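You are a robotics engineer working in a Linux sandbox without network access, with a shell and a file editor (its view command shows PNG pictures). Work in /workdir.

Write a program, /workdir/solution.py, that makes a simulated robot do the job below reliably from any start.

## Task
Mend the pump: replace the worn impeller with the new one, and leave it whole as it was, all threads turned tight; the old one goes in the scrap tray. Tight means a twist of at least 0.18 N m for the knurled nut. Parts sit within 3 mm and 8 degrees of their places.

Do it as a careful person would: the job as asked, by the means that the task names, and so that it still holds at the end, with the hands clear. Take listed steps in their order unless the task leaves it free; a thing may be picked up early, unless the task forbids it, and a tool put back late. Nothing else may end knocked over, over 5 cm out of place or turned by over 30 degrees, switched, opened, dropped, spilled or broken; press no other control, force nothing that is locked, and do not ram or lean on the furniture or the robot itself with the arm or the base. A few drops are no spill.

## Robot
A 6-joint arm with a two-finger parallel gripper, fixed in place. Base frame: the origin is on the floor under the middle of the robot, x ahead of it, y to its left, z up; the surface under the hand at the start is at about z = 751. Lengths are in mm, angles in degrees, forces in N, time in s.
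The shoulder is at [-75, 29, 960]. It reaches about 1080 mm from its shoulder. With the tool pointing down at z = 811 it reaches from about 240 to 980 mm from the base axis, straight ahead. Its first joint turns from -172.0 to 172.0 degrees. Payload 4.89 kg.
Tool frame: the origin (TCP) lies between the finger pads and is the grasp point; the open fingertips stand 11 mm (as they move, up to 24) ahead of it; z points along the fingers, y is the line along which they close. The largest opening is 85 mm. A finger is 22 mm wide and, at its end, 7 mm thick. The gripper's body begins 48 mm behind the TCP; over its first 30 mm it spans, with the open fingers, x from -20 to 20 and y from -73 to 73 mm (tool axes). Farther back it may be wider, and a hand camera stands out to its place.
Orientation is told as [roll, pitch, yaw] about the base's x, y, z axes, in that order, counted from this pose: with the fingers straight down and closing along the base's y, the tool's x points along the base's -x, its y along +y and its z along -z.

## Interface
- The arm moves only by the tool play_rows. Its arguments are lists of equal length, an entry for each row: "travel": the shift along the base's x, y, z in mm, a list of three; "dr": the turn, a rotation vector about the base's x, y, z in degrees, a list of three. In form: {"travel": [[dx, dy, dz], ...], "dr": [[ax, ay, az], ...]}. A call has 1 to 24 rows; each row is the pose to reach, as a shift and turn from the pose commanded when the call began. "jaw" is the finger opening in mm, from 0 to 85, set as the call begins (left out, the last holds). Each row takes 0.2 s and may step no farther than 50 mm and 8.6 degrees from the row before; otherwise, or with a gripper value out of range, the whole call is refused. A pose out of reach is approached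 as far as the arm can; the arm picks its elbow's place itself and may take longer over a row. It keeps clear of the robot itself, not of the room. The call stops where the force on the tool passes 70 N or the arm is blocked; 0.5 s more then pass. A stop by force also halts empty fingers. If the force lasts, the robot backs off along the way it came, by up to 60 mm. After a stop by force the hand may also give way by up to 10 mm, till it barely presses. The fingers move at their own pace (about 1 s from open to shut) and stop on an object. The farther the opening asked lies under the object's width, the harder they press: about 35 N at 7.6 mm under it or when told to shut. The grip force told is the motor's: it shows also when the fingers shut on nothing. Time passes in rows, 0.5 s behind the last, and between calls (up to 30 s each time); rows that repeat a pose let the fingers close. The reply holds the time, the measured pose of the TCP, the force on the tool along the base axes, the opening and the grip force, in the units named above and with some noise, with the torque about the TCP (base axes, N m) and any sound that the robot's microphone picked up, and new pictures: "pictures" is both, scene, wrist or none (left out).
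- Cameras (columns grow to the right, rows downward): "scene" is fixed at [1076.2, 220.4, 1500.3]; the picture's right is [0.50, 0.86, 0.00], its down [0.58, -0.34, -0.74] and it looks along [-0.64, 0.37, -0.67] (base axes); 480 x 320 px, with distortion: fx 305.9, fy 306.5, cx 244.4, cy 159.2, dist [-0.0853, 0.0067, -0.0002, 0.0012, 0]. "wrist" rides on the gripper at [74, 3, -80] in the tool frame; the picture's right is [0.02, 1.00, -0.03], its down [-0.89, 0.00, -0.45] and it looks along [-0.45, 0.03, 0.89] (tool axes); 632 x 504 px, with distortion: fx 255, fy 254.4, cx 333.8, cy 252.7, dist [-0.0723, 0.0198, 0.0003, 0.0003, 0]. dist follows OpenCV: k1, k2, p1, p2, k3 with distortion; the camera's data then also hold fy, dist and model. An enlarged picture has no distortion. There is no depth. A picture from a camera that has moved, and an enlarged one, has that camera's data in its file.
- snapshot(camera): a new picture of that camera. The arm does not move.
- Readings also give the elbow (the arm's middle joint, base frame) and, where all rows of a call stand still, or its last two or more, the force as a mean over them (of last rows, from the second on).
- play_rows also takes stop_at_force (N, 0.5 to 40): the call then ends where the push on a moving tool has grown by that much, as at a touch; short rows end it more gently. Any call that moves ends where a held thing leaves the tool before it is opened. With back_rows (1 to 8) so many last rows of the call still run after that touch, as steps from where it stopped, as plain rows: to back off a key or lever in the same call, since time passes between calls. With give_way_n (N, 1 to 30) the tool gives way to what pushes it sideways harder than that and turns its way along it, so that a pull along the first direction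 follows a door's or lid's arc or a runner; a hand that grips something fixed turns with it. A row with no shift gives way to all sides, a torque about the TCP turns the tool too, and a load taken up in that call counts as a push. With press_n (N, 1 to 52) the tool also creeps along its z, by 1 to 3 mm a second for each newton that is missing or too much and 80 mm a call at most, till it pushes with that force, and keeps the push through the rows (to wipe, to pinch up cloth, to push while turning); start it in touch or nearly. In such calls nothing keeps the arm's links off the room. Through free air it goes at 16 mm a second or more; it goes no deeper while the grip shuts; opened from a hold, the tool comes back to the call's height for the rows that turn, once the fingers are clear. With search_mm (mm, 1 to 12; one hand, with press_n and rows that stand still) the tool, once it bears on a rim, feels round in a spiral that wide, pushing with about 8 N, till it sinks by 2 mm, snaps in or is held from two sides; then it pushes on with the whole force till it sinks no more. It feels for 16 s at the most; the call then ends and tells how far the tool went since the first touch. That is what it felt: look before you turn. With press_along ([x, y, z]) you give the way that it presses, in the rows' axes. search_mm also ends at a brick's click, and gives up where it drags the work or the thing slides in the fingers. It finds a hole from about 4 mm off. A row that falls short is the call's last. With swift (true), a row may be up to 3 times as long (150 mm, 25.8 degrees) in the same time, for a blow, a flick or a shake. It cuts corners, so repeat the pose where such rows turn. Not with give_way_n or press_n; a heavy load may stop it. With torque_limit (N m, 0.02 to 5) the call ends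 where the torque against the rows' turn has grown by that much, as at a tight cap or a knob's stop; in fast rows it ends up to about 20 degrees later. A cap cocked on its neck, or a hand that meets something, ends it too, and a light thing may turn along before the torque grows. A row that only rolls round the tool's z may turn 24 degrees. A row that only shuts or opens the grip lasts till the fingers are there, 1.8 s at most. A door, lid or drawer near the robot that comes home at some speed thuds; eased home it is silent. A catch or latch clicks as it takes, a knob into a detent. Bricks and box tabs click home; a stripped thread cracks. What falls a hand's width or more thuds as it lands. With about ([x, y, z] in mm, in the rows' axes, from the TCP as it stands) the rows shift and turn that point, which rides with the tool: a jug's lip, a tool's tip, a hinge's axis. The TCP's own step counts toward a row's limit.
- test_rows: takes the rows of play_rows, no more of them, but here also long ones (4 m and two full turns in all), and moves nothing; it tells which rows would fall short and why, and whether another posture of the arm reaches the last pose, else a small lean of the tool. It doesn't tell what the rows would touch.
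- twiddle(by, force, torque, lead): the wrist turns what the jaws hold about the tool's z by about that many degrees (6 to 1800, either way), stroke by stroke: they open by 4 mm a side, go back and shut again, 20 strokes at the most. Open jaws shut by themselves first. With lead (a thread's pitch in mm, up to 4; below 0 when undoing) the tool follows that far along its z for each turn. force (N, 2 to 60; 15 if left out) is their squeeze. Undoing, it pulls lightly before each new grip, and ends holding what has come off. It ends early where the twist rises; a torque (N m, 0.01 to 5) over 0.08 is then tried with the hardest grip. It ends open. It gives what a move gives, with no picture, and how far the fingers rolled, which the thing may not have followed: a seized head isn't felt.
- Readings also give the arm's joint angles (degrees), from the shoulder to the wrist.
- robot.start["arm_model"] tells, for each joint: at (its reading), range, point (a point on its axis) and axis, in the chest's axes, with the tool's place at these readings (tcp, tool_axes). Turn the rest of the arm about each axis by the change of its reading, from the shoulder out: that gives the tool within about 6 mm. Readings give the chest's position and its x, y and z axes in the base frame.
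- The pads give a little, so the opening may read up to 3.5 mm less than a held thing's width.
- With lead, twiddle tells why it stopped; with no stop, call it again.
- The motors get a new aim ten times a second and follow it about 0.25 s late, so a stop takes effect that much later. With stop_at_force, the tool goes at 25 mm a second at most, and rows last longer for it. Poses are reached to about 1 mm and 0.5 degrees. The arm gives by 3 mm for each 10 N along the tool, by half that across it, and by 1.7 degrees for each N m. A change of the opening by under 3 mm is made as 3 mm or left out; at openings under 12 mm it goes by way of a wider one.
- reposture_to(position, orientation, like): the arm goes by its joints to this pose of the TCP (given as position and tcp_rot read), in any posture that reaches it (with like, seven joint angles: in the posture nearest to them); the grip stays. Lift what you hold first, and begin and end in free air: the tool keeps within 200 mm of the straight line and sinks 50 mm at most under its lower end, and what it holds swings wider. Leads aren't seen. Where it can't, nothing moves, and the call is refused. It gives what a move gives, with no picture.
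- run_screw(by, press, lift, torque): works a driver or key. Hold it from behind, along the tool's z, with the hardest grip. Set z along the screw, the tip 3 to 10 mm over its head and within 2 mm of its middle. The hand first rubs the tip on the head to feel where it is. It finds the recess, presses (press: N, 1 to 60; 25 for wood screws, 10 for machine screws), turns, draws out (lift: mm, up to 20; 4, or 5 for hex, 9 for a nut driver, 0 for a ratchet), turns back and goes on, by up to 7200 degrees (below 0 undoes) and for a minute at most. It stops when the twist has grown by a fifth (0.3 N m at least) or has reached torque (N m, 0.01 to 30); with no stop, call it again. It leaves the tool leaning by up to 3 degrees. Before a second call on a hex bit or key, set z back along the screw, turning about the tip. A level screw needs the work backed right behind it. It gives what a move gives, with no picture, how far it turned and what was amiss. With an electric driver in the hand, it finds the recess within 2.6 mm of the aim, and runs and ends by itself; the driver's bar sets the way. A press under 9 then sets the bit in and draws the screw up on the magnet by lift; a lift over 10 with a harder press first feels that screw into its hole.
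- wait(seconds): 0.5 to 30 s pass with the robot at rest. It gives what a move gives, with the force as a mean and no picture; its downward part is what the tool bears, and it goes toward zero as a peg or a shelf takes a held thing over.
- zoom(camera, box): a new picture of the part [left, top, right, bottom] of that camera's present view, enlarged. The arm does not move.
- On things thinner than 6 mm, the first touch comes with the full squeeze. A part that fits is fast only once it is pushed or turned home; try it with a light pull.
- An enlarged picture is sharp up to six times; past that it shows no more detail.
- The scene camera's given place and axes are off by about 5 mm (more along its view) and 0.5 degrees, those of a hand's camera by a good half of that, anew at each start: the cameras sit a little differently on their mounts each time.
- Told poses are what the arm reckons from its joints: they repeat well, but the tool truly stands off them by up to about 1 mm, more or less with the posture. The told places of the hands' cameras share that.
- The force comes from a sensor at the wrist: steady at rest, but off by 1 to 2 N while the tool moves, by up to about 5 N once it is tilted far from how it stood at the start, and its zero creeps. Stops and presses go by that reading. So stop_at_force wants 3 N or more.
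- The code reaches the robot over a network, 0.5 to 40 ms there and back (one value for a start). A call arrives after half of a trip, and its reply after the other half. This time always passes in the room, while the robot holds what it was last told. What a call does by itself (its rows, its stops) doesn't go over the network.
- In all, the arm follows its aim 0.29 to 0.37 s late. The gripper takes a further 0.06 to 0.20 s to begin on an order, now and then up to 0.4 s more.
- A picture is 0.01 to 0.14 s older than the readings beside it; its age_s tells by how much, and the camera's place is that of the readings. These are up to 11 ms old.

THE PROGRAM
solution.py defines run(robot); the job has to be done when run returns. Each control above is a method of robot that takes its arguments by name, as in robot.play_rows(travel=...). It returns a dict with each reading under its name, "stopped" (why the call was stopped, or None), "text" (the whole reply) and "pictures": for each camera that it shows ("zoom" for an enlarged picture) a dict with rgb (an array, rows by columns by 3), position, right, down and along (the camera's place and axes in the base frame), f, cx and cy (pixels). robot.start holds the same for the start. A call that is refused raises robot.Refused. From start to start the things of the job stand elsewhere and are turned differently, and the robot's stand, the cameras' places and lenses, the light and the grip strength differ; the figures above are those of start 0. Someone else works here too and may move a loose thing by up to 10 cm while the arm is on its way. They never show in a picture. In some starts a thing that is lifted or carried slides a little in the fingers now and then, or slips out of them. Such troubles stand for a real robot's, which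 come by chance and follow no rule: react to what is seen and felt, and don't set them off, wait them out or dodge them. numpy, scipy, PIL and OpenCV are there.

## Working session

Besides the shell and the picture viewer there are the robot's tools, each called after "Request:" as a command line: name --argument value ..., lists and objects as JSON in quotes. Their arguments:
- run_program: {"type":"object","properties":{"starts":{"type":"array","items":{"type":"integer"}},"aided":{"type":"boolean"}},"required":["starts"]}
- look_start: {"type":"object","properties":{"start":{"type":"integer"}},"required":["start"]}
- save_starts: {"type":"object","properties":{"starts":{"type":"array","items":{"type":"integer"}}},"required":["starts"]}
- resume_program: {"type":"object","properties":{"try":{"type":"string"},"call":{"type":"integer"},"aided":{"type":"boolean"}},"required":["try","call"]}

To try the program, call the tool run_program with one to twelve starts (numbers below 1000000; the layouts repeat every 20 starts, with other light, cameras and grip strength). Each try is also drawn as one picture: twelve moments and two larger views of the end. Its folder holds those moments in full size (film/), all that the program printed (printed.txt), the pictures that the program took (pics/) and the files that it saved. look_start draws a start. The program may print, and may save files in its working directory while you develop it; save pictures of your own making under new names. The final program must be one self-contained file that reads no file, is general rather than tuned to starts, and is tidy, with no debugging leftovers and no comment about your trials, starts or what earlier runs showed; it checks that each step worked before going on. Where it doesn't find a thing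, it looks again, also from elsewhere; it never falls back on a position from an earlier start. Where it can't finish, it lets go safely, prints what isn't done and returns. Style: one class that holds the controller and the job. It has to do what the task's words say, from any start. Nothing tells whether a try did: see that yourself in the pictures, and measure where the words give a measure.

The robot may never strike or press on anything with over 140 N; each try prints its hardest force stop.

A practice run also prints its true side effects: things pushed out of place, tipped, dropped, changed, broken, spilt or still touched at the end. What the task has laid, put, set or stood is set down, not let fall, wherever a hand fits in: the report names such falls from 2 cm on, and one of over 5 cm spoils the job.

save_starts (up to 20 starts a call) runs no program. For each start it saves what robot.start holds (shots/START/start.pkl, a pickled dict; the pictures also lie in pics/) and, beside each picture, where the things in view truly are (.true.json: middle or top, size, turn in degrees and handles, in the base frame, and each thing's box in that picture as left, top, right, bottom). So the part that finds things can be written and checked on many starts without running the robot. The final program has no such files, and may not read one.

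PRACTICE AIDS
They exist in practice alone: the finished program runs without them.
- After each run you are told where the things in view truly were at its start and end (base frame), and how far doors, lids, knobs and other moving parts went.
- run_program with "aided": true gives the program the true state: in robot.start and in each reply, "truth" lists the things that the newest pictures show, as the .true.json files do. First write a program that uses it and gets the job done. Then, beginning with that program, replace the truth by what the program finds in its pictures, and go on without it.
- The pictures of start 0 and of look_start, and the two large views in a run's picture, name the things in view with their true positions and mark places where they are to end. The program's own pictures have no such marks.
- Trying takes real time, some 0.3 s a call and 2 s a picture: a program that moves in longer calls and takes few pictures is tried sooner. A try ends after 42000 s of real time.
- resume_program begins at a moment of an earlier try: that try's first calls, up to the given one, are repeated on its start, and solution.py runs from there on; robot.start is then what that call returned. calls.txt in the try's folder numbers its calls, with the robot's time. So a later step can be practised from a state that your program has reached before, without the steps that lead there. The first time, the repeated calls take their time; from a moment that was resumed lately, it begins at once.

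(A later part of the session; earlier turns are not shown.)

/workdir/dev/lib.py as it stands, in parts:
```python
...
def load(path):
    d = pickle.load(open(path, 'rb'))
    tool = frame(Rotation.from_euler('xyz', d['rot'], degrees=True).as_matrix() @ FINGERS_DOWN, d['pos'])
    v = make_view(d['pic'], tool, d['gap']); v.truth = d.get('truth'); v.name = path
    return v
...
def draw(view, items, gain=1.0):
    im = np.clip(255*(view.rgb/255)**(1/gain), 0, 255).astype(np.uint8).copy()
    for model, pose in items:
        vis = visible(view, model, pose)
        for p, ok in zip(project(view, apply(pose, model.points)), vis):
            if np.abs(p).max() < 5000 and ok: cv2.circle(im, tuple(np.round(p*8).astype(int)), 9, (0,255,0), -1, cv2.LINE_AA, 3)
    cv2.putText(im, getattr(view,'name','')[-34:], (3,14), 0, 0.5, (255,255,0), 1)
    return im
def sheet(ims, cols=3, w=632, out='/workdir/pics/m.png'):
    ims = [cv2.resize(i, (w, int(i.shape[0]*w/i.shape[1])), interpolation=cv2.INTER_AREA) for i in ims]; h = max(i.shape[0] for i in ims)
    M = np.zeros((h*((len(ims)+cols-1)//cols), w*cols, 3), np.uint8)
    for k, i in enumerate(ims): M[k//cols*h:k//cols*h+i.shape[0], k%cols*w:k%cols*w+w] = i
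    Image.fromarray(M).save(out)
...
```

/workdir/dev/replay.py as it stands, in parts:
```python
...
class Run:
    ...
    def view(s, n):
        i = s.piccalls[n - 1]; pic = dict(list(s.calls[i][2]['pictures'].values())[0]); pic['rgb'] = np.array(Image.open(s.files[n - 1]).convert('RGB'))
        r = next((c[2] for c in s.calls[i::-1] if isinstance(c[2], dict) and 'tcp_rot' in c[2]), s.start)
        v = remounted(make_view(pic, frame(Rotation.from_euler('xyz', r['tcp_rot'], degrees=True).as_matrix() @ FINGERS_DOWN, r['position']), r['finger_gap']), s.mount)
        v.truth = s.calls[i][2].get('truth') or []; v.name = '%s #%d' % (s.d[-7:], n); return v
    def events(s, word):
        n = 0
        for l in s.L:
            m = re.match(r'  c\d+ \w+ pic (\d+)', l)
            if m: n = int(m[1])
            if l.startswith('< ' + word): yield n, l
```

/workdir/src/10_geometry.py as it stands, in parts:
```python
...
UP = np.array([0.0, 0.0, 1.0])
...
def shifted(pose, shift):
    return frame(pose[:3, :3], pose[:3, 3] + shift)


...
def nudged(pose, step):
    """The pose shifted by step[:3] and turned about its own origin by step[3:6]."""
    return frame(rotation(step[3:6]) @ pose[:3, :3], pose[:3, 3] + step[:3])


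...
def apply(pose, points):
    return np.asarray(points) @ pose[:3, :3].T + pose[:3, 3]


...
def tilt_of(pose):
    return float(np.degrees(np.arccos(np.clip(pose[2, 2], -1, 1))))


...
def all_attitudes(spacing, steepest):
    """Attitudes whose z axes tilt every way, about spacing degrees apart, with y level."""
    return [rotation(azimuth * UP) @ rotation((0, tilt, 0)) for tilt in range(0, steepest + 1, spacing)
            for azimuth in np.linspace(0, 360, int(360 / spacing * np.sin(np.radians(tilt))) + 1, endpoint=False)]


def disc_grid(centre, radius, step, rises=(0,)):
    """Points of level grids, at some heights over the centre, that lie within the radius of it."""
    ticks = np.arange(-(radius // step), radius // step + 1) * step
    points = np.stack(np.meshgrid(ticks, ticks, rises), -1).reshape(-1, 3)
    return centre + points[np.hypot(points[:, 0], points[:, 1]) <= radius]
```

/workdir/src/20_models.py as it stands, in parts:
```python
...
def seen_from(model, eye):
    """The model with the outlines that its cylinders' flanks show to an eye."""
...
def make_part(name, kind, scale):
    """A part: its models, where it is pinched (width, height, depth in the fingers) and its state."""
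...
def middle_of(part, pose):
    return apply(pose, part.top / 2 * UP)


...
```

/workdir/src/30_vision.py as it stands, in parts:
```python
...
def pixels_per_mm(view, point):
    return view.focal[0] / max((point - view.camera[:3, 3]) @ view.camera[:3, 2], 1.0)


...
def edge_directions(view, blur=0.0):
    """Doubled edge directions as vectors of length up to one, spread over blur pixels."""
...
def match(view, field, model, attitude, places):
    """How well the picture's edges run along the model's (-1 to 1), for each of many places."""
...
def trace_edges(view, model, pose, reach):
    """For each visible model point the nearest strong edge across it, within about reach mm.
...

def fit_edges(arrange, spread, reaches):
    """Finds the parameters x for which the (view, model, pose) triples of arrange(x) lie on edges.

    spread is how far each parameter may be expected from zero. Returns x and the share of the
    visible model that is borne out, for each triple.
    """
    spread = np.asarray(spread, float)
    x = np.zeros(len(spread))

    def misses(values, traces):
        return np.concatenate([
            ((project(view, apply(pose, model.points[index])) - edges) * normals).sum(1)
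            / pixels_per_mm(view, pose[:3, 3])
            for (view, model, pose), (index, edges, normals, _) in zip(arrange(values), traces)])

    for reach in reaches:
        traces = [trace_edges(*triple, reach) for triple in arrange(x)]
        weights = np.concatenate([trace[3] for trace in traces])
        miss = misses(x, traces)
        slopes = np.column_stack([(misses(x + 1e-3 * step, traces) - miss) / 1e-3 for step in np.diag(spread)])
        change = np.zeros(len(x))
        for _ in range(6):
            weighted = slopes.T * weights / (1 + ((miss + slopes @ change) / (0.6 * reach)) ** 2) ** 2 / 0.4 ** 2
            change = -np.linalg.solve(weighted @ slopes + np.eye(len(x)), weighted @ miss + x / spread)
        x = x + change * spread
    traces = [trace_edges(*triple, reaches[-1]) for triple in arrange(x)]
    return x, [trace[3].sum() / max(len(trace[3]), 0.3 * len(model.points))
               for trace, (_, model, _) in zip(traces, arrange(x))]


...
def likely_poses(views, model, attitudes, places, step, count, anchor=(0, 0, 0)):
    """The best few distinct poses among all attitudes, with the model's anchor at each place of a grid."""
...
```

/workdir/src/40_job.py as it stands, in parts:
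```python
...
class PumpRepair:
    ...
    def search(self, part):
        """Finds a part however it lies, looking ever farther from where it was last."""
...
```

```bash
cd /workdir && cat dev/build.sh dev/wrap.py dev/inject.py dev/replay.py dev/mkset.py dev/t3.py dev/ed.py dev/lib.py
```

```text
#!/bin/bash
# build.sh final | dev [extra files]
cd /workdir; cat src/*.py > solution.py
if [ "$1" != final ]; then shift; cat dev/wrap.py "$@" >> solution.py; fi
python3 -m py_compile solution.py && wc -l solution.py


# ======== development wrapper ========
import pickle as _pk, time as _tm, traceback as _tb
np.set_printoptions(precision=2, suppress=True, linewidth=200)
_LOG = []
def _log(*a): _LOG.append(' '.join(str(x) for x in a))
def _ps(p): return 'None' if p is None else '%s yaw %.1f tilt %.1f' % (p[:3,3], bearing(p[:3,0]), tilt_of(p))
class _Rec:
    def __init__(s, r): s._r = r; s.start = r.start; s.Refused = r.Refused; s.calls = []; s.truth = None; s.npic = 0
    def __getattr__(s, name):
        def call(**kw):
            try: rep = getattr(s._r, name)(**kw)
            except s.Refused as e:
                _log('   REFUSED', name, e); s.calls.append((name, kw, str(e))); raise
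            slim = dict(rep); slim['pictures'] = {k: {a: b for a, b in v.items() if a != 'rgb'} for k, v in (rep.get('pictures') or {}).items()}
            s.calls.append((name, kw, slim))
            if slim['pictures']: s.truth = rep.get('truth'); s.npic += 1; _log('  c%d' % len(s.calls), name, 'pic', s.npic, kw.get('box', ''))
            else:
                extra = [l for l in rep['text'].split('\n') if not l.startswith(('t:', 'position', 'tcp_rot', 'contact_f', 'ft_t', 'finger_gap', 'gripper_f', 'joint', 'elbow', 'chest', 'mean force', 'truth'))]
                _log('  c%d' % len(s.calls), 't', rep['t'], len(kw.get('travel', [])), np.round(kw['travel'][-1], 1), np.round(kw['dr'][-1], 1), {k: v for k, v in kw.items() if k not in ('travel', 'dr')} or '', '->', rep['position'], rep['tcp_rot'], 'j', rep['joint angles'][-1], 'F', rep['contact_force'], 'Tz', rep['ft_torque'][2], 'gap', rep['finger_gap'], rep['gripper_force'], ' | '.join(e[:150] for e in extra))
            return rep
        return call
def _hook(job, rec):
    def wrap(name, after=None):
        f = getattr(job, name, None)
        if f is None: return
        def g(*a, **k):
            _log('>', name, *[getattr(x, 'name', x if isinstance(x, (str, float, int)) else '') for x in a])
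            try: r = f(*a, **k)
            except RuntimeError as e:
                _log('!', name, e); raise
            if after: _log('<', name, after(r, *a))
            return r
        setattr(job, name, g)
    def truth(part, pose):
        if pose is None or not rec.truth: return ''
        c = apply(pose, part.top/2*UP); key = {'nut': 'nut', 'cover': 'cover'}.get(part.kind, part.name)
        T = [t for t in rec.truth if key in t['name']]
        if not T: return ''
        t = min(T, key=lambda t: np.linalg.norm(c-t['centre'])); tc = np.array(t['centre'])
        if part.kind == 'cover': tc = tc - 9.6*job.scale*heading(t['yaw']+90)
        return 'ERR %s yaw %.1f tilt %s' % (c-tc, wrapped(bearing(pose[:3,0])-t['yaw'], part.period or 1e-9), t['tilt'])
    wrap('sight', lambda r, part, *a: '%s %s %s' % (part.name, _ps(r), truth(part, r)))
    wrap('survey', lambda r: 'mount %s scale %.4f pump %s table %.1f' % (job.mount_error, job.scale, _ps(job.pump), job.table))
    wrap('sight_pump', lambda r: '%s lifts %s' % (_ps(job.pump), np.array([n.lift for n in job.nuts])))
    wrap('find_tray', lambda r: (job.tray.middle, job.tray.width)); wrap('free_spot', lambda r, p: r); wrap('comes_free', lambda r: r); wrap('twist_up', lambda r, *a: r)
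    wrap('check_hold', lambda r: 'in_hand %s' % _ps(job.in_hand)); wrap('choose_grip', lambda r, p: r); wrap('glimpses', lambda r, p, c: '%s %s' % (c, r))
    wrap('identify', lambda r, part, *a: '%s %s %s' % (part.name, _ps(r), truth(part, r)))
    for n in 'attempt find grasp set_down fetch line_up unscrew put_on_stud lower_onto run_down check_home back_off search retrieve pick_up'.split(): wrap(n)
    global best_fit
    bf = best_fit
    def best_fit(view, model, guess, *a, **k):
        t = _tm.process_time(); r = bf(view, model, guess, *a, **k); _log('    fit pic', rec.npic, 'n', len(model.points), _ps(r[0]), 'share %.2f' % r[1], '%.1fs' % (_tm.process_time()-t))
        rec.fits.append(dict(pic=rec.npic, model=model, guess=guess, pose=r[0], share=r[1], camera=view.camera, tool=view.tool, gap=view.gap, screens=view.screens, a=a, k=k, truth=rec.truth)); return r
def run(robot):
    rec = _Rec(robot); rec.fits = []; job = PumpRepair(rec); _hook(job, rec)
    try: _main(job, rec)
    except Exception: print(_tb.format_exc()[-900:])
    finally:
        _pk.dump(dict(start=robot.start, calls=rec.calls, fits=rec.fits), open('rec.pkl', 'wb')); open('log.txt', 'w').write('\n'.join(_LOG)+'\n')
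def _main(job, rec): job.run()

_DROPS = 3
def _main(job, rec):
    rng = np.random.default_rng(int(abs(rec.start['position'][0] * 10 + rec.start['pictures']['wrist']['cx'] * 100)))
    pool = [('first nut', 'take'), ('second nut', 'take'), ('third nut', 'take'), ('first nut', 'screw'), ('second nut', 'screw'), ('third nut', 'screw')]
    big = [('cover', 'take'), ('cover', 'put the cover'), ('worn impeller', 'put'), ('new impeller', 'fit')]
    plan = [pool[i] for i in rng.permutation(6)[:_DROPS]] + [big[i] for i in rng.permutation(4)[:2]]
    plan = {k: rng.uniform(0, 1) for k in plan}; state = dict(step='', far=False)
    att = job.attempt
    def attempt(words, *a): state.update(step=words, far=False); return att(words, *a)
    job.attempt = attempt
    real = rec.__getattr__('play_rows')
    def play_rows(**kw):
        p = job.held
        key = p and next((k for k in plan if k[0] == p.name and state['step'].startswith(k[1])), None)
        if key and not p.on_pump and set(kw) == {'travel', 'dr'}:
            T, D = np.array(kw['travel']), np.array(kw['dr']); home = job.home_of(p)[:3, 3]
            d = level_distance(p.pose[:3, 3] + T, home); inbound = key[1] in ('screw', 'fit', 'put the cover')
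            at = max(plan[key] - 0.4, 0.01) * (110 if p.kind == 'nut' else 90)
            hit = np.flatnonzero(d < at + 3 if inbound else d > at)
            if len(hit) and len(T) > 2:
                k = hit[0]; del plan[key]
                if k: real(travel=T[:k].tolist(), dr=D[:k].tolist())
                o = T[k - 1] if k else 0
                rep = real(travel=(T[k:k + 2] - o).tolist(), dr=[[0, 0, 0]] * len(T[k:k + 2]), jaw=float(p.width + 20))
                _log('INJECT', key, round(at)); print('DROP', key, round(at))
                return {**rep, 'stopped': 'the held thing left the tool'}
        return real(**kw)
    rec.play_rows = play_rows
    job.run()
exec(open('/workdir/dev/lib.py').read())
import re, os
class Run:
    def __init__(s, d):
        s.d = d; r = pickle.load(open(d + '/rec.pkl', 'rb')); s.calls, s.start = r['calls'], r['start']; s.L = open(d + '/log.txt').read().split('\n')
        l = next(l for l in s.L if l.startswith('< survey')); v = lambda t: np.array(t.split(), float)
        m = re.search(r'mount \[(.*?)\] scale ([\d.]+) pump \[(.*?)\] yaw (\S+) .*table (\S+)', l)
        s.mount, s.scale, s.pump, s.table = v(m[1]), float(m[2]), upright(v(m[3]), float(m[4])), float(m[5])
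        s.files = sorted([f for f in glob.glob(d + '/pics/*.png') if not f.split('/')[-1].startswith('000_')], key=lambda f: int(f.split('/')[-1].split('_')[0]))
        s.piccalls = [i for i, c in enumerate(s.calls) if isinstance(c[2], dict) and c[2]['pictures']]
    def view(s, n):
        i = s.piccalls[n - 1]; pic = dict(list(s.calls[i][2]['pictures'].values())[0]); pic['rgb'] = np.array(Image.open(s.files[n - 1]).convert('RGB'))
        r = next((c[2] for c in s.calls[i::-1] if isinstance(c[2], dict) and 'tcp_rot' in c[2]), s.start)
        v = remounted(make_view(pic, frame(Rotation.from_euler('xyz', r['tcp_rot'], degrees=True).as_matrix() @ FINGERS_DOWN, r['position']), r['finger_gap']), s.mount)
        v.truth = s.calls[i][2].get('truth') or []; v.name = '%s #%d' % (s.d[-7:], n); return v
    def events(s, word):
        n = 0
        for l in s.L:
            m = re.match(r'  c\d+ \w+ pic (\d+)', l)
            if m: n = int(m[1])
            if l.startswith('< ' + word): yield n, l
exec(open('/workdir/dev/replay.py').read())
def aim(vs):
    A=np.zeros((3,3)); b=np.zeros(3)
    for v in vs:
        d=unit(v.camera[:3,:3]@np.append((np.array(v.rgb.shape[1::-1])/2-v.centre)/v.focal,1)); P=np.eye(3)-np.outer(d,d); A+=P; b+=P@v.camera[:3,3]
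    return np.linalg.solve(A+1e-9*np.eye(3),b)
out=[]
for d in sorted(glob.glob('/workdir/runs/%s_start*'%sys.argv[1])):
    try: R=Run(d)
    except StopIteration: continue
    n=0; seen=[]; queue=[]; neg=0
    for l in R.L:
        m=re.match(r'  c\d+ \w+ pic (\d+)',l)
        if m: n=int(m[1])
        if l.startswith('INJECT'): seen=[]
        if l.startswith('< glimpses'): queue=[np.array(x.split(','),float) for x in re.findall(r'array\(\[(.*?)\]\)',l)]
        if l.startswith('< identify'):
            mid=queue.pop(0)
            if ' nut ' not in l or any(np.linalg.norm(mid-s)<12 for s in seen): continue
            seen.append(mid); T=[t for k in range(n-3,n+1) for t in R.calls[R.piccalls[k-1]][2].get('truth') or [] if 'nut' in t['name']]
            t=min(T,key=lambda t:np.linalg.norm(mid-t['centre']),default=None)
            if t and np.linalg.norm((mid-t['centre'])*(1,1,.4))>14: t=None
            if t is None:
                neg+=1
                if neg>8: continue
            out.append(dict(run=d,pics=list(range(n-3,n+1)),mid=mid,t=t,got='None' not in l))
pickle.dump(out,open('/workdir/dev/set%s.pkl'%sys.argv[1],'wb')); print(len(out),sum(o['t'] is not None for o in out))
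exec(open('/workdir/dev/replay.py').read())
from multiprocessing import Pool
cv2.setNumThreads(1)
S=[o for k in sys.argv[1:] for o in pickle.load(open('/workdir/dev/set%s.pkl'%k,'rb'))]; RR={d:Run(d) for d in {o['run'] for o in S}}
def one(o):
    R=RR[o['run']]; views=[R.view(n) for n in o['pics']]; part=make_part('n','nut',R.scale); middle=o['mid']
    step=np.sqrt(part.radius)/2.4
    places=disc_grid(middle,3*step,step,np.arange(-24,25,1.3*step))
    poses=likely_poses(views,part.outline,all_attitudes(15,180),places,step,8,part.top/2*UP)
    fits=sorted((fit_pose(views,part.outline,p,(4,4,4,8,8,8),step) for p in poses),key=lambda f:-f[1]); q=fits[0][0]; t=o['t']
    ms=[seen_from(part.outline,apply(np.linalg.inv(q),v.camera[:3,3])) for v in views]
    per=np.array([trace_edges(v,m,q,0.4)[3].mean() for v,m in zip(views,ms)])
    s='%s %s %s %s'%(views[0].name[5:],'true %d err %s'%(t['tilt'],np.round(middle_of(part,q)-t['centre'],1)) if t else 'NEG',' '.join('%.0f:%.2f'%(tilt_of(a),b) for a,b in fits[:5]),per)
    return s,fits[0][1],[draw(v,[(m,q)],1.3)[100:404,164:468] for v,m in zip(views,ms)]
with Pool(4) as P: res=P.map(one,S)
ims=[]
for o,(s,sh,im) in zip(S,res):
    if o['t']:
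        print(s)
        if sh<0.42: ims+=im
print('neg',np.sort([r[1] for o,r in zip(S,res) if not o['t']])[::-1][:25])
sheet(ims[:32],8,200)
import re
def sub(path, old, new):
    s=open(path).read(); assert s.count(old)==1, (path, old[:60], s.count(old)); open(path,'w').write(s.replace(old,new))
def _rep(path, pattern, new):
    s=open(path).read(); m=re.search(pattern, s, re.S|re.M); assert m, pattern
    tail=m.group(0)[len(m.group(0).rstrip('\n')):]
    open(path,'w').write(s[:m.start()]+(new.strip('\n')+tail if new else '')+s[m.end():])
def method(name, new, path='/workdir/src/40_job.py'): _rep(path, r'^(    @\w+\n)?    def %s\(.*?(?=^    (def |@|# ---)|^\S|\Z)'%name, new)
def func(path, name, new): _rep(path, r'^def %s\(.*?(?=^\S|\Z)'%name, new)
G,M,V,J=['/workdir/src/'+n for n in ('10_geometry.py','20_models.py','30_vision.py','40_job.py')]
import glob, pickle, sys, time
from PIL import Image
for _f in sorted(glob.glob('/workdir/src/*.py')): exec(compile(open(_f).read(), _f, 'exec'))
np.set_printoptions(precision=2, suppress=True, linewidth=200)
def load(path):
    d = pickle.load(open(path, 'rb'))
    tool = frame(Rotation.from_euler('xyz', d['rot'], degrees=True).as_matrix() @ FINGERS_DOWN, d['pos'])
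    v = make_view(d['pic'], tool, d['gap']); v.truth = d.get('truth'); v.name = path
    return v
def tru(v, name): return [t for t in v.truth if t['name'] == name]
def draw(view, items, gain=1.0):
    im = np.clip(255*(view.rgb/255)**(1/gain), 0, 255).astype(np.uint8).copy()
    for model, pose in items:
        vis = visible(view, model, pose)
        for p, ok in zip(project(view, apply(pose, model.points)), vis):
            if np.abs(p).max() < 5000 and ok: cv2.circle(im, tuple(np.round(p*8).astype(int)), 9, (0,255,0), -1, cv2.LINE_AA, 3)
    cv2.putText(im, getattr(view,'name','')[-34:], (3,14), 0, 0.5, (255,255,0), 1)
    return im
def sheet(ims, cols=3, w=632, out='/workdir/pics/m.png'):
    ims = [cv2.resize(i, (w, int(i.shape[0]*w/i.shape[1])), interpolation=cv2.INTER_AREA) for i in ims]; h = max(i.shape[0] for i in ims)
    M = np.zeros((h*((len(ims)+cols-1)//cols), w*cols, 3), np.uint8)
    for k, i in enumerate(ims): M[k//cols*h:k//cols*h+i.shape[0], k%cols*w:k%cols*w+w] = i
    Image.fromarray(M).save(out)
def corr(view, c):
    m = np.linalg.inv(view.tool) @ view.camera
    return SimpleNamespace(**{**vars(view), 'camera': view.tool @ nudged(m, c)})
def ortho(view, pose, z, half, ppm):
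    g = (np.arange(int(2*half*ppm))+0.5)/ppm-half; X, Y = np.meshgrid(g, -g)
    uv = project(view, apply(pose, np.stack([X, Y, np.full(X.shape, z)], -1)))
    return sample(view.rgb, uv[...,0], uv[...,1]).astype(np.uint8)
def cal0(s):
    C = pickle.load(open('/workdir/dev/cal.pkl','rb')); c = C[s][:6].copy(); c[2] = C[s][8]; return c
SC = {0:1.002,3:1.130,7:1.134,8:1.091,9:1.079,11:.981,12:1.023,17:1.004}
```

```bash
cd /workdir && cat > dev/t4.py <<'EOF'
exec(open('/workdir/dev/replay.py').read())
from multiprocessing import Pool
cv2.setNumThreads(1)
src=open('/workdir/src/30_vision.py').read()
import re
f=re.search(r'^def fit_edges\(.*?(?=^\S)',src,re.S|re.M).group(0).replace('spread, reaches):','spread, reaches, start=0.0):').replace('x = np.zeros(len(spread))','x = np.zeros(len(spread)) + start')
exec(f)
def fit_afar(views, model, pose, slack=5.0):
    models=[seen_from(model, apply(np.linalg.inv(pose), v.camera[:3,3])) for v in views]
    grid=disc_grid(0, slack, 0.8); start=[]
    for v in views:
        field=edge_directions(v,0.4*pixels_per_mm(v,pose[:3,3]))
        start.append(grid[match(v,field,model,pose[:3,:3],pose[:3,3]+grid@v.camera[:3,:3].T).argmax(),:2])
    def arrange(x): return [(v,m,shifted(nudged(pose,x),v.camera[:3,:2]@s)) for v,m,s in zip(views,models,x[6:].reshape(-1,2))]
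    x,shares=fit_edges(arrange,[6,6,12,8,8,8]+[1.5]*2*len(views),(1.5,1.0,0.7,0.5,0.4,0.4),np.append(np.zeros(6),start))
    ev=[ (trace_edges(*t,0.4)[3]-0.1).sum() for t in arrange(x)]
    return nudged(pose,x),float(np.mean(sorted(shares)[-3:])),np.array(shares),np.sum(sorted(ev)[-3:]),arrange(x),x[6:]
S=[o for k in sys.argv[1:] for o in pickle.load(open('/workdir/dev/set%s.pkl'%k,'rb'))]; RR={d:Run(d) for d in {o['run'] for o in S}}
def one(o):
    R=RR[o['run']]; views=[R.view(n) for n in o['pics']]; part=make_part('n','nut',R.scale); middle=o['mid']
    step=np.sqrt(part.radius)/1.5; t0=time.process_time()
    places=disc_grid(middle,4*step,step,np.arange(-24,25,1.5*step))
    poses=likely_poses(views,part.outline,all_attitudes(15,180),places,step,8,part.top/2*UP)
    fits=sorted((fit_afar(views,part.outline,p) for p in poses),key=lambda f:-f[1]); q=fits[0][0]; t=o['t']
    s='%s %s %s %s %s %.1fs'%(views[0].name[5:],'true %d err %s'%(t['tilt'],np.round(middle_of(part,q)-t['centre'],1)) if t else 'NEG',' '.join('%.0f:%.2f/%d'%(tilt_of(f[0]),f[1],f[3]) for f in fits[:5]),fits[0][2],np.round(fits[0][5]),time.process_time()-t0)
    return s,fits[0][1],[draw(v,[(m,p)],1.3)[100:404,164:468] for v,m,p in fits[0][4]]
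with Pool(2) as P: res=P.map(one,S)
ims=[]
for o,(s,sh,im) in zip(S,res):
    if o['t']:
        print(s)
        ims+=im
print('neg',np.sort([r[1] for o,r in zip(S,res) if not o['t']])[::-1][:25])
sheet(ims[:48],8,200); sheet(ims[48:],8,200,'/workdir/pics/m2.png')
EOF
python3 dev/t4.py 014
```

```text
41 #607 true 90 err [ 0.7 -0.8 -1.2] 81:0.49/182 90:0.45/149 79:0.44/145 103:0.35/118 62:0.33/86 [0.42 0.55 0.46 0.45] [-0. -1. -0.  0. -0.  0.  1. -0.] 1.7s
43 #19 true 0 err [ 0.2 -1.1  5.2] 1:0.59/154 2:0.56/144 12:0.39/90 24:0.33/73 178:0.29/84 [0.56 0.57 0.42 0.63] [ 2. -0.  0. -1. -2.  1.  0.  1.] 1.6s
43 #825 true 90 err [-0.3 -0.9  4.2] 91:0.55/204 90:0.54/200 78:0.44/139 102:0.43/154 77:0.42/134 [0.5  0.54 0.57 0.52] [ 2.  0. -0. -1. -1.  1.  0.  0.] 1.6s
43 #839 true 128 err [-0.2 -0.3  3.8] 129:0.53/203 48:0.50/148 131:0.48/176 44:0.46/132 59:0.45/136 [0.51 0.5  0.46 0.58] [ 2. -0.  0. -1. -2.  1.  0.  0.] 1.7s
43 #846 true 0 err [ 0.5 -1.1  3.9] 2:0.53/139 14:0.35/81 25:0.31/73 28:0.29/67 164:0.28/78 [0.56 0.52 0.5  0.44] [ 2.  0. -0. -1. -1.  1.  0.  0.] 1.7s
43 #1299 true 0 err [ 0.2 -0.1  3.3] 3:0.53/136 4:0.49/128 25:0.33/77 23:0.30/68 32:0.29/63 [0.48 0.55 0.55 0.42] [ 1. -0. -0. -1. -1.  1.  0.  0.] 1.6s
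46 #19 true 0 err [-0.6  0.9  4.6] 1:0.61/167 8:0.49/123 17:0.39/91 20:0.37/87 26:0.35/83 [0.62 0.58 0.64 0.45] [ 2.  1. -0. -2. -2.  1.  0.  0.] 1.7s
46 #33 true 0 err [-0.6  0.7  2.4] 2:0.56/151 5:0.52/139 13:0.37/89 9:0.29/60 161:0.24/64 [0.55 0.59 0.53 0.39] [ 1.  1. -0. -1. -1.  1. -0.  0.] 1.7s
46 #96 true 0 err [-1.3  0.3  2.4] 3:0.56/150 23:0.36/88 25:0.33/76 44:0.30/71 44:0.30/70 [0.58 0.54 0.55 0.39] [ 1.  1.  0. -1. -1.  2.  0.  0.] 1.7s
46 #115 true 153 err [-0.9  0.8  3.7] 158:0.48/173 157:0.47/170 25:0.45/121 17:0.41/101 163:0.38/126 [0.53 0.43 0.39 0.47] [ 1.  1. -0. -1. -1.  1. -0.  0.] 1.7s
46 #121 true 160 err [-1.2  0.9  3.2] 166:0.45/159 165:0.45/158 18:0.45/116 13:0.40/96 28:0.36/89 [0.5  0.41 0.39 0.44] [ 1.  1. -0. -1. -1.  1. -0.  0.] 1.7s
46 #128 true 0 err [-0.8  0.   1.7] 3:0.55/146 2:0.55/145 23:0.35/87 28:0.30/67 13:0.30/65 [0.58 0.59 0.5  0.38] [ 1.  0. -0. -1. -0.  1.  0.  0.] 1.7s
48 #19 true 0 err [-2.  -2.   6.3] 1:0.70/199 1:0.69/196 1:0.69/196 1:0.63/173 179:0.45/157 [0.7  0.71 0.69 0.66] [ 3. -0.  0. -1. -3.  1.  0.  0.] 1.7s
48 #205 true 0 err [-1.  -1.4  5.1] 0:0.62/170 14:0.51/127 28:0.37/84 166:0.36/110 29:0.29/67 [0.63 0.58 0.63 0.61] [ 2. -0.  0. -1. -2.  1. -0.  0.] 1.7s
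48 #279 true 180 err [-0.2  0.8 -0.8] 174:0.42/146 6:0.40/100 170:0.36/114 9:0.34/75 28:0.31/71 [0.4  0.37 0.48 0.39] [ 1. -0. -0.  0. -0.  0. -0.  0.] 1.6s
51 #23 true 180 err [ 0.6 -1.4 -2.3] 9:0.36/89 173:0.35/116 164:0.35/112 164:0.34/111 13:0.30/66 [0.34 0.34 0.38 0.37] [ 1. -1. -0. -1.  0.  2.  1. -0.] 1.6s
52 #24 true 180 err [-1.   1.1 -0.1] 174:0.43/149 174:0.43/150 5:0.38/91 25:0.33/78 170:0.31/93 [0.35 0.47 0.46 0.37] [ 1. -0. -0.  0. -1.  0.  0.  0.] 1.7s
52 #41 true 90 err [-4.8  2.4 -0.2] 90:0.50/195 90:0.49/193 78:0.46/154 133:0.30/91 44:0.29/65 [0.43 0.45 0.48 0.58] [ 1.  0. -0.  0. -0.  1.  0. -1.] 1.7s
52 #51 true 180 err [-0.8  0.4 -1.4] 4:0.43/109 5:0.41/103 173:0.40/136 5:0.39/99 154:0.30/91 [0.11 0.43 0.42 0.44] [-0. -0.  1. -1. -1.  1.  1.  1.] 1.7s
52 #351 true 180 err [-1.1  0.1  2.6] 177:0.47/167 2:0.45/115 6:0.41/102 170:0.40/136 153:0.34/108 [0.45 0.48 0.47 0.39] [ 1.  0. -0. -1. -1.  1.  1.  0.] 1.7s
55 #76 true 90 err [ 5.2  3.2 -3.1] 78:0.39/116 63:0.31/75 62:0.30/82 32:0.28/62 32:0.28/60 [0.34 0.45 0.32 0.38] [ 1. -2.  1.  1. -1.  2. -1. -0.] 1.7s
55 #152 true 90 err [1.3 0.3 0.4] 90:0.45/166 77:0.39/114 62:0.30/83 62:0.30/83 31:0.28/61 [0.46 0.4  0.44 0.45] [-0. -0.  1. -1. -0.  0. -0.  1.] 1.7s
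55 #159 true 0 err [0.7 0.7 3.1] 2:0.49/129 25:0.32/74 21:0.31/68 31:0.29/65 11:0.29/60 [0.5  0.42 0.56 0.33] [ 2. -0.  0. -0. -1.  2. -0.  0.] 1.7s
neg [0.35 0.33 0.32 0.31 0.29 0.29 0.28 0.28 0.27 0.27 0.27 0.27 0.26 0.25 0.25 0.25 0.25 0.24 0.23 0.23 0.23 0.22 0.22 0.22 0.22]
```

```bash
cd /workdir && sed -i "s/key=lambda f:-f\[1\]); q=/key=lambda f:-f[3]); q=/; s/return s,fits\[0\]\[1\],/return s,fits[0][3],/; s/    if o\['t'\]:$/    if (o['t'] and sh<135) or (not o['t'] and sh>70):/" dev/t4.py && sed -i "s/; sheet(ims\[48:\].*//" dev/t4.py && python3 dev/t4.py 014
```

```text
41 #32 NEG 74:0.27/86 74:0.26/83 46:0.21/39 43:0.20/36 135:0.17/34 [0.21 0.39 0.21 0.08] [-0.  1. -0. -0. -0. -0.  1. -0.] 1.7s
41 #36 NEG 73:0.25/81 73:0.25/81 73:0.24/78 162:0.12/9 42:0.13/9 [0.05 0.37 0.29 0.09] [-1.  1.  0. -1.  0.  0. -0. -0.] 1.7s
41 #42 NEG 72:0.32/113 72:0.30/106 71:0.28/92 109:0.19/47 45:0.17/25 [0.11 0.35 0.41 0.19] [ 0.  2. -2.  0. -1. -2.  1. -0.] 1.7s
41 #46 NEG 71:0.29/105 71:0.28/101 47:0.16/23 40:0.16/22 44:0.16/22 [0.05 0.4  0.4  0.06] [-0.  0. -0. -0.  0.  0. -0. -0.] 1.7s
41 #51 NEG 118:0.33/124 118:0.32/119 118:0.32/117 118:0.32/117 118:0.31/116 [0.49 0.38 0.06 0.13] [ 1.  0.  0.  0.  0. -2. -2.  2.] 1.7s
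43 #68 NEG 73:0.29/100 107:0.27/84 73:0.25/80 104:0.19/40 74:0.18/38 [0.36 0.33 0.14 0.16] [ 1. -2.  1.  1. -1.  0. -1.  1.] 1.7s
46 #110 NEG 91:0.26/86 90:0.24/71 91:0.22/60 92:0.21/51 90:0.18/36 [0.14 0.09 0.38 0.28] [-0.  1.  2.  3. -3. -3.  0.  0.] 1.7s
48 #255 NEG 72:0.35/133 121:0.22/57 115:0.21/52 27:0.24/47 121:0.20/46 [0.17 0.51 0.35 0.19] [ 0.  1. -6. -1.  1. -3.  3.  2.] 1.6s
48 #260 NEG 115:0.25/83 116:0.23/66 66:0.19/44 66:0.18/42 59:0.10/-1 [0.09 0.38 0.09 0.29] [ 1. -1. -1.  1.  1. -2. -1.  1.] 1.6s
51 #23 true 180 err [ 1.1  1.3 -6.3] 173:0.35/116 164:0.35/112 164:0.34/111 9:0.36/89 13:0.30/66 [0.25 0.39 0.36 0.3 ] [ 2.  1. -3.  1.  0. -0. -1. -1.] 1.6s
51 #27 NEG 74:0.27/88 71:0.26/77 70:0.26/77 110:0.22/59 47:0.19/31 [0.42 0.23 0.15 0.13] [ 4. -3. -3.  3.  0. -0. -1.  1.] 1.6s
52 #28 NEG 101:0.23/70 90:0.20/51 74:0.21/46 45:0.20/35 105:0.17/33 [0.3  0.09 0.12 0.28] [ 0. -1.  0.  1. -1. -0.  0.  0.] 1.7s
52 #90 NEG 73:0.31/110 73:0.31/107 73:0.29/99 73:0.24/73 109:0.20/50 [0.14 0.33 0.42 0.19] [ 1.  1. -2.  1. -0. -2.  0.  1.] 1.7s
55 #31 NEG 62:0.28/81 61:0.22/53 57:0.20/36 59:0.18/29 131:0.15/24 [0.14 0.35 0.34 0.05] [ 0. -2. -1.  1. -0. -0.  1.  1.] 1.9s
55 #45 NEG 89:0.27/81 89:0.25/77 89:0.25/75 89:0.25/70 89:0.23/68 [0.26 0.11 0.2  0.34] [ 0.  1. -2. -1.  1.  1.  0. -1.] 1.6s
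55 #76 true 90 err [ 5.2  3.2 -3.1] 78:0.39/116 62:0.30/82 63:0.31/75 32:0.28/62 32:0.28/60 [0.34 0.45 0.32 0.38] [ 1. -2.  1.  1. -1.  2. -1. -0.] 1.7s
55 #159 true 0 err [0.7 0.7 3.1] 2:0.49/129 179:0.27/77 25:0.32/74 21:0.31/68 31:0.29/65 [0.5  0.42 0.56 0.33] [ 2. -0.  0. -0. -1.  2. -0.  0.] 1.7s
neg [133.03 124.74 113.82 110.62 105.55 100.75  88.35  86.97  86.71  83.5   81.76  81.29  81.16  70.23  66.78  61.23  60.79  60.63  60.3   59.    57.46  56.6   50.83  49.28  48.87]
```

View /workdir/pics/m.png

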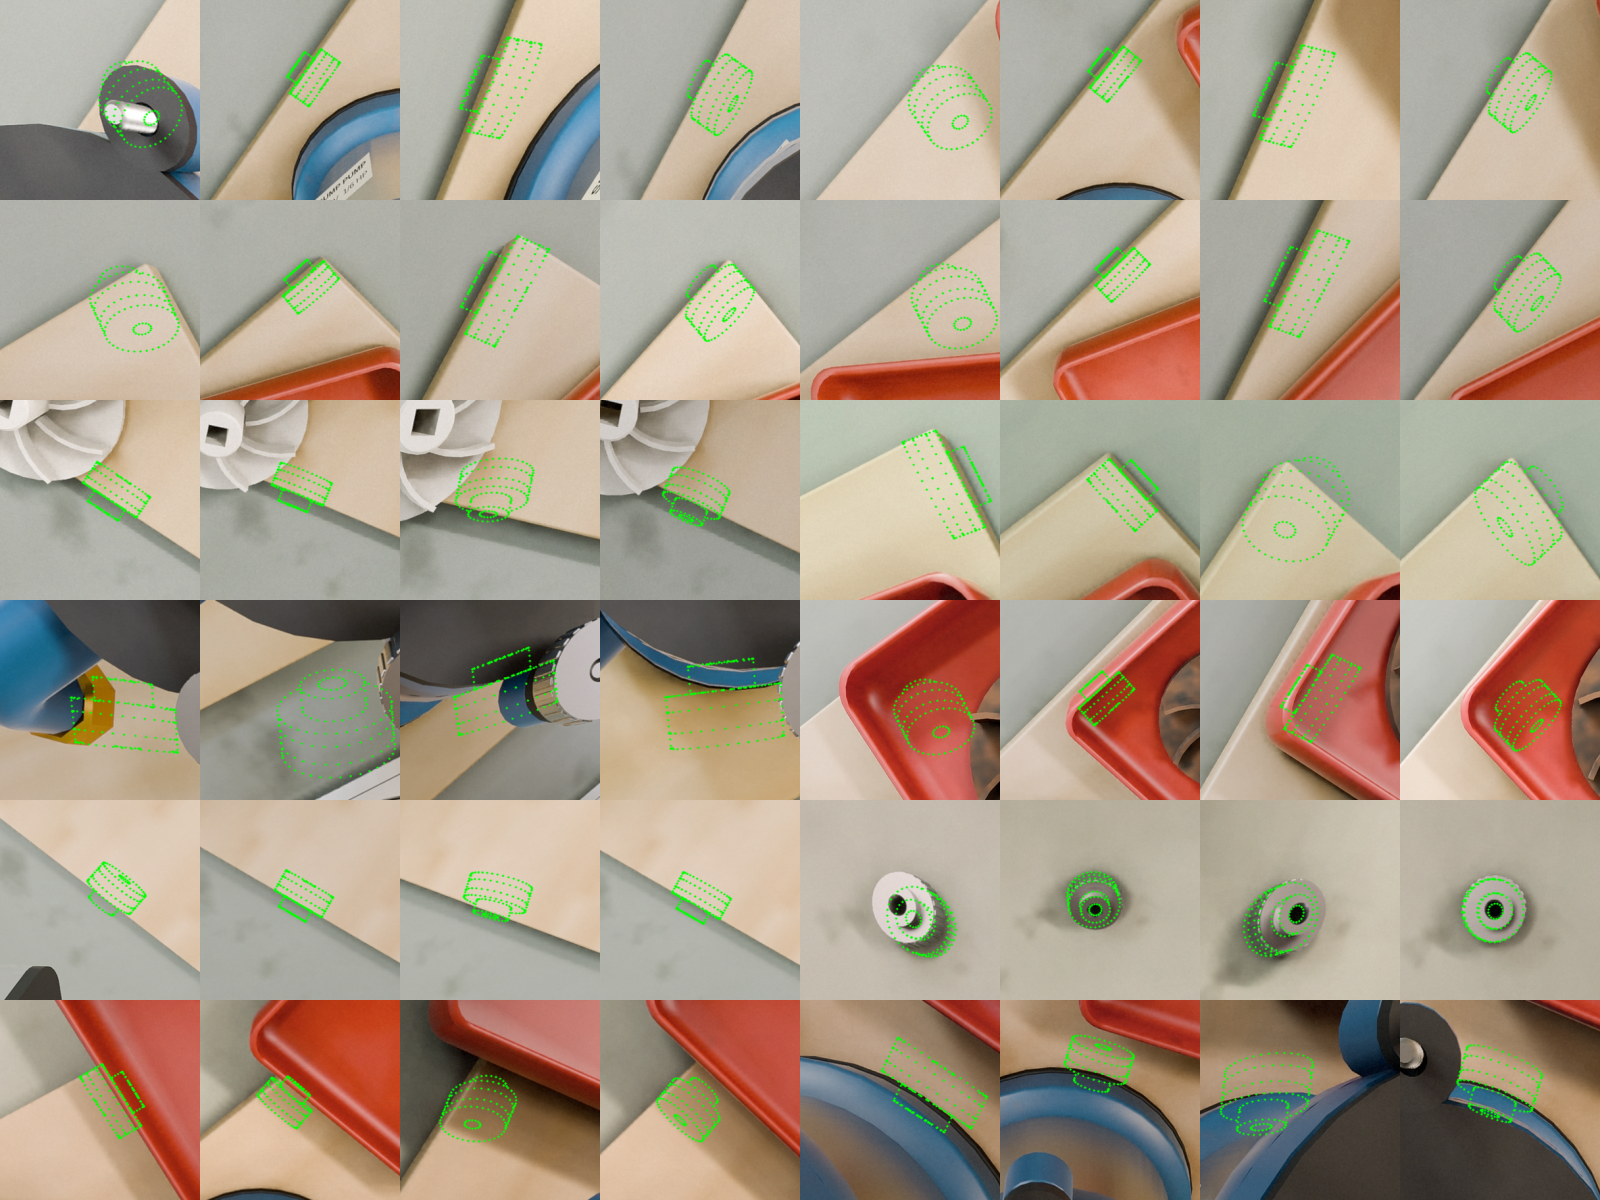

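```bash
cd /workdir && python3 - <<'EOF'
s=open('dev/t4.py').read()
s=s.replace("    ev=[ (trace_edges(*t,0.4)[3]-0.1).sum() for t in arrange(x)]\n","    ev=[evidence(*t) for t in arrange(x)]\n")
s=s.replace("def fit_afar","def evidence(view,model,pose):\n    _,_,n,w=trace_edges(view,model,pose,0.4)\n    return 2*np.linalg.eigvalsh((n.T*(w-0.1))@n)[0]\ndef fit_afar")
s=s.replace("if (o['t'] and sh<135) or (not o['t'] and sh>70):","if o['t']:").replace(",np.round(fits[0][5])",",''")
open('dev/t4.py','w').write(s)
EOF
python3 dev/t4.py 014
```

```text
41 #607 true 90 err [ 0.7 -0.8 -1.2] 81:0.49/141 79:0.44/111 90:0.45/106 103:0.35/73 62:0.33/42 [0.42 0.55 0.46 0.45]  1.7s
43 #19 true 0 err [ 0.2 -1.1  5.2] 1:0.59/134 2:0.56/127 12:0.39/64 178:0.29/60 24:0.33/57 [0.56 0.57 0.42 0.63]  1.7s
43 #825 true 90 err [ 0.1 -0.5  1.4] 90:0.54/175 91:0.55/166 102:0.43/88 78:0.44/86 77:0.42/85 [0.5  0.53 0.55 0.53]  1.5s
43 #839 true 128 err [-0.2 -0.3  3.8] 129:0.53/154 131:0.48/135 48:0.50/98 59:0.45/86 44:0.46/84 [0.51 0.5  0.46 0.58]  1.6s
43 #846 true 0 err [ 0.5 -1.1  3.9] 2:0.53/107 14:0.35/45 164:0.28/45 28:0.29/38 25:0.31/34 [0.56 0.52 0.5  0.44]  1.6s
43 #1299 true 0 err [ 0.2 -0.1  3.3] 3:0.53/104 4:0.49/97 166:0.28/48 25:0.33/45 32:0.29/41 [0.48 0.55 0.55 0.42]  1.6s
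46 #19 true 0 err [-0.6  0.9  4.6] 1:0.61/133 8:0.49/93 26:0.35/61 17:0.39/53 45:0.29/51 [0.62 0.58 0.64 0.45]  1.7s
46 #33 true 0 err [-0.6  0.7  2.4] 2:0.56/107 5:0.52/103 13:0.37/60 9:0.29/51 161:0.24/35 [0.55 0.59 0.53 0.39]  1.6s
46 #96 true 0 err [-1.3  0.3  2.4] 3:0.56/112 23:0.36/57 44:0.30/51 25:0.33/51 44:0.30/50 [0.58 0.54 0.55 0.39]  1.6s
46 #115 true 153 err [-0.9  0.8  3.7] 158:0.48/141 157:0.47/133 25:0.45/96 163:0.38/87 17:0.41/63 [0.53 0.43 0.39 0.47]  1.7s
46 #121 true 160 err [-1.2  0.9  3.3] 165:0.45/122 166:0.45/120 18:0.45/82 28:0.36/68 13:0.40/59 [0.51 0.4  0.38 0.44]  1.6s
46 #128 true 0 err [-0.2  1.7  5. ] 2:0.55/121 3:0.55/110 23:0.35/58 168:0.29/49 28:0.30/42 [0.63 0.66 0.16 0.36]  1.6s
48 #19 true 0 err [-2.  -2.   6.3] 1:0.70/160 1:0.69/159 1:0.69/158 1:0.63/137 179:0.44/119 [0.7  0.71 0.69 0.66]  1.6s
48 #205 true 0 err [-1.  -1.4  5.1] 0:0.62/150 14:0.51/90 166:0.36/75 28:0.37/62 69:0.27/52 [0.63 0.58 0.63 0.61]  1.7s
48 #279 true 180 err [-0.2  0.8 -0.8] 174:0.42/114 170:0.36/94 6:0.40/72 28:0.31/52 9:0.34/47 [0.4  0.37 0.48 0.39]  1.7s
51 #23 true 180 err [ 1.1  1.3 -6.3] 173:0.35/89 164:0.35/87 164:0.34/84 9:0.36/63 13:0.30/48 [0.25 0.39 0.36 0.3 ]  1.7s
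52 #24 true 180 err [-1.   1.1 -0.1] 174:0.43/116 174:0.43/114 170:0.31/72 5:0.38/65 25:0.33/42 [0.35 0.47 0.46 0.37]  1.7s
52 #41 true 90 err [-4.6  2.5 -0.8] 90:0.49/143 90:0.50/141 78:0.46/99 133:0.30/66 32:0.27/50 [0.42 0.45 0.44 0.57]  1.8s
52 #51 true 180 err [ 0.1 -0.6  3.2] 173:0.40/95 4:0.43/90 5:0.41/85 154:0.30/69 5:0.39/65 [0.11 0.41 0.4  0.37]  1.8s
52 #351 true 180 err [-1.1  0.1  2.6] 177:0.47/128 170:0.40/101 2:0.45/83 153:0.34/73 6:0.41/73 [0.45 0.48 0.47 0.39]  1.7s
55 #76 true 90 err [ 5.2  3.2 -3.1] 78:0.39/57 62:0.30/52 45:0.25/42 32:0.28/41 63:0.31/40 [0.34 0.45 0.32 0.38]  1.6s
55 #152 true 90 err [1.3 0.3 0.4] 90:0.45/137 77:0.39/60 62:0.30/55 30:0.27/45 62:0.30/43 [0.46 0.4  0.44 0.45]  1.7s
55 #159 true 0 err [0.7 0.7 3.1] 2:0.49/97 25:0.32/63 31:0.29/51 179:0.27/44 21:0.31/43 [0.5  0.42 0.56 0.33]  1.7s
neg [39.24 33.41 32.99 27.35 27.25 25.69 22.63 16.49 15.75 15.   14.32 12.29 11.88  7.77  7.31  6.53  0.24 -0.79 -0.82 -0.94 -4.68 -5.12 -5.26 -5.75 -7.21]
```

```bash
cd /workdir && grep -h "^< sight .*nut" runs/014_start*/log.txt | awk '{print}' | grep -v "tilt [0-9]\.[0-9] ERR" | head -30; for s in 41 43 46 48 51 52 55; do echo == $s; grep -v "nowhere" runs/014_start$s/printed.txt | head -20; done
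```

```text
< sight second nut [693.63 543.13 771.09] yaw 52.6 tilt 89.9 ERR [ 1.57 -0.32  1.1 ] yaw 0.0 tilt 90
< sight third nut [549.8  609.21 916.66] yaw -7.6 tilt 127.4 ERR [ 1.57 -0.5   0.13] yaw -0.0 tilt 128
< sight third nut [ 518.04 -184.16  778.61] yaw 177.5 tilt 156.2 ERR [ 0.6  -1.87  4.51] yaw 0.0 tilt 153
< sight third nut [ 508.11 -168.04  775.09] yaw -178.9 tilt 160.5 ERR [-3.93  1.86  1.75] yaw -0.0 tilt 160
< sight second nut [463.91 532.89 782.42] yaw 179.4 tilt 178.4 ERR [-1.08 -2.88  1.18] yaw -0.0 tilt 180
< sight second nut [627.72 455.52 769.01] yaw 106.5 tilt 90.5 ERR [-2.95  1.74 -0.06] yaw -0.0 tilt 90
< sight third nut [817.83 290.59 768.21] yaw 130.6 tilt 89.9 ERR [0.94 0.09 0.23] yaw -0.0 tilt 90
== 41
DROP ('second nut', 'take') 1
take off nut 2: the second nut slipped out of the fingers
Not done: take off nut 2; take off nut 3; take off the cover; put the worn impeller in the tray; fit the new impeller; put the cover back; screw on nut 1; screw on nut 2; screw on nut 3; tighten nut 1; tighten nut 2; tighten nut 3
== 43
DROP ('first nut', 'take') 53
take off nut 1: the first nut slipped out of the fingers
DROP ('second nut', 'take') 1
take off nut 2: the second nut slipped out of the fingers
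take off nut 2: the arm does not get there
take off nut 2: the arm does not get there
take off nut 2: the arm does not get there
DROP ('third nut', 'take') 8
take off nut 3: the third nut slipped out of the fingers
take off nut 3: the arm does not get there
take off nut 3: the arm does not get there
take off nut 3: the arm does not get there
take off nut 3: the arm does not get there
take off nut 3: the arm does not get there
take off nut 3: the arm does not get there
take off nut 3: the arm does not get there
Not done: take off nut 3; take off the cover; put the worn impeller in the tray; fit the new impeller; put the cover back; screw on nut 1; screw on nut 2; screw on nut 3; tighten nut 1; tighten nut 2; tighten nut 3
== 46
DROP ('first nut', 'take') 41
take off nut 1: the first nut slipped out of the fingers
DROP ('third nut', 'take') 1
take off nut 3: the third nut slipped out of the fingers
DROP ('new impeller', 'fit') 1
fit the new impeller: the new impeller slipped out of the fingers
DROP ('cover', 'put the cover') 3
put the cover back: the cover slipped out of the fingers
screw on nut 2: the second nut slipped out of the fingers
DROP ('third nut', 'screw') 38
screw on nut 3: the third nut slipped out of the fingers
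screw on nut 3: the third nut is not between the fingers
screw on nut 3: the third nut slipped out of the fingers
The pump is mended.
== 48
DROP ('first nut', 'take') 1
take off nut 1: the first nut slipped out of the fingers
DROP ('worn impeller', 'put') 13
put the worn impeller in the tray: the worn impeller slipped out of the fingers
DROP ('new impeller', 'fit') 48
fit the new impeller: the new impeller slipped out of the fingers
DROP ('first nut', 'screw') 1
screw on nut 1: the first nut slipped out of the fingers
DROP ('third nut', 'screw') 46
screw on nut 3: the third nut slipped out of the fingers
screw on nut 3: the arm does not get there
screw on nut 3: the arm does not get there
screw on nut 3: the arm does not get there
screw on nut 3: the arm does not get there
screw on nut 3: the arm does not get there
screw on nut 3: the arm does not get there
screw on nut 3: the arm does not get there
Not done: screw on nut 3; tighten nut 1; tighten nut 2; tighten nut 3
== 51
DROP ('second nut', 'take') 62
take off nut 2: the second nut slipped out of the fingers
take off nut 2: the arm does not get there
take off nut 2: the arm does not get there
take off nut 2: the arm does not get there
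take off nut 2: the arm does not get there
take off nut 2: the arm does not get there
take off nut 2: the arm does not get there
take off nut 2: the arm does not get there
Not done: take off nut 2; take off nut 3; take off the cover; put the worn impeller in the tray; fit the new impeller; put the cover back; screw on nut 1; screw on nut 2; screw on nut 3; tighten nut 1; tighten nut 2; tighten nut 3
== 52
DROP ('second nut', 'take') 20
take off nut 2: the second nut slipped out of the fingers
DROP ('third nut', 'take') 59
take off nut 3: the third nut slipped out of the fingers
take off nut 3: the arm does not get there
take off nut 3: the arm does not get there
take off nut 3: the arm does not get there
take off nut 3: the arm does not get there
take off nut 3: the arm does not get there
take off nut 3: the arm does not get there
Not done: take off nut 3; take off the cover; put the worn impeller in the tray; fit the new impeller; put the cover back; screw on nut 1; screw on nut 2; screw on nut 3; tighten nut 1; tighten nut 2; tighten nut 3
== 55
DROP ('third nut', 'take') 14
take off nut 3: the third nut slipped out of the fingers
Not done: take off nut 3; take off the cover; put the worn impeller in the tray; fit the new impeller; put the cover back; screw on nut 1; screw on nut 2; screw on nut 3; tighten nut 1; tighten nut 2; tighten nut 3
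```

```bash
cd /workdir && cat > dev/t5.py <<'EOF'
exec(open('/workdir/dev/replay.py').read())
ims=[]
for d in sorted(glob.glob('/workdir/runs/%s_start*'%sys.argv[1])):
    try: R=Run(d)
    except StopIteration: continue
    for n,l in R.events('sight '):
        m=re.search(r' nut \[(.*?)\] yaw (\S+) tilt (\S+)',l)
        if m and float(m[3])>10:
            v=R.view(n); ims.append(draw(v,[],1.3)); print(v.name,l)
sheet(ims,4,480)
EOF
python3 dev/t5.py 014
```

```text
start43 #829 < sight second nut [693.63 543.13 771.09] yaw 52.6 tilt 89.9 ERR [ 1.57 -0.32  1.1 ] yaw 0.0 tilt 90
start43 #843 < sight third nut [549.8  609.21 916.66] yaw -7.6 tilt 127.4 ERR [ 1.57 -0.5   0.13] yaw -0.0 tilt 128
start46 #119 < sight third nut [ 518.04 -184.16  778.61] yaw 177.5 tilt 156.2 ERR [ 0.6  -1.87  4.51] yaw 0.0 tilt 153
start46 #125 < sight third nut [ 508.11 -168.04  775.09] yaw -178.9 tilt 160.5 ERR [-3.93  1.86  1.75] yaw -0.0 tilt 160
start52 #38 < sight second nut [463.91 532.89 782.42] yaw 179.4 tilt 178.4 ERR [-1.08 -2.88  1.18] yaw -0.0 tilt 180
start52 #45 < sight second nut [627.72 455.52 769.01] yaw 106.5 tilt 90.5 ERR [-2.95  1.74 -0.06] yaw -0.0 tilt 90
start55 #156 < sight third nut [817.83 290.59 768.21] yaw 130.6 tilt 89.9 ERR [0.94 0.09 0.23] yaw -0.0 tilt 90
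```

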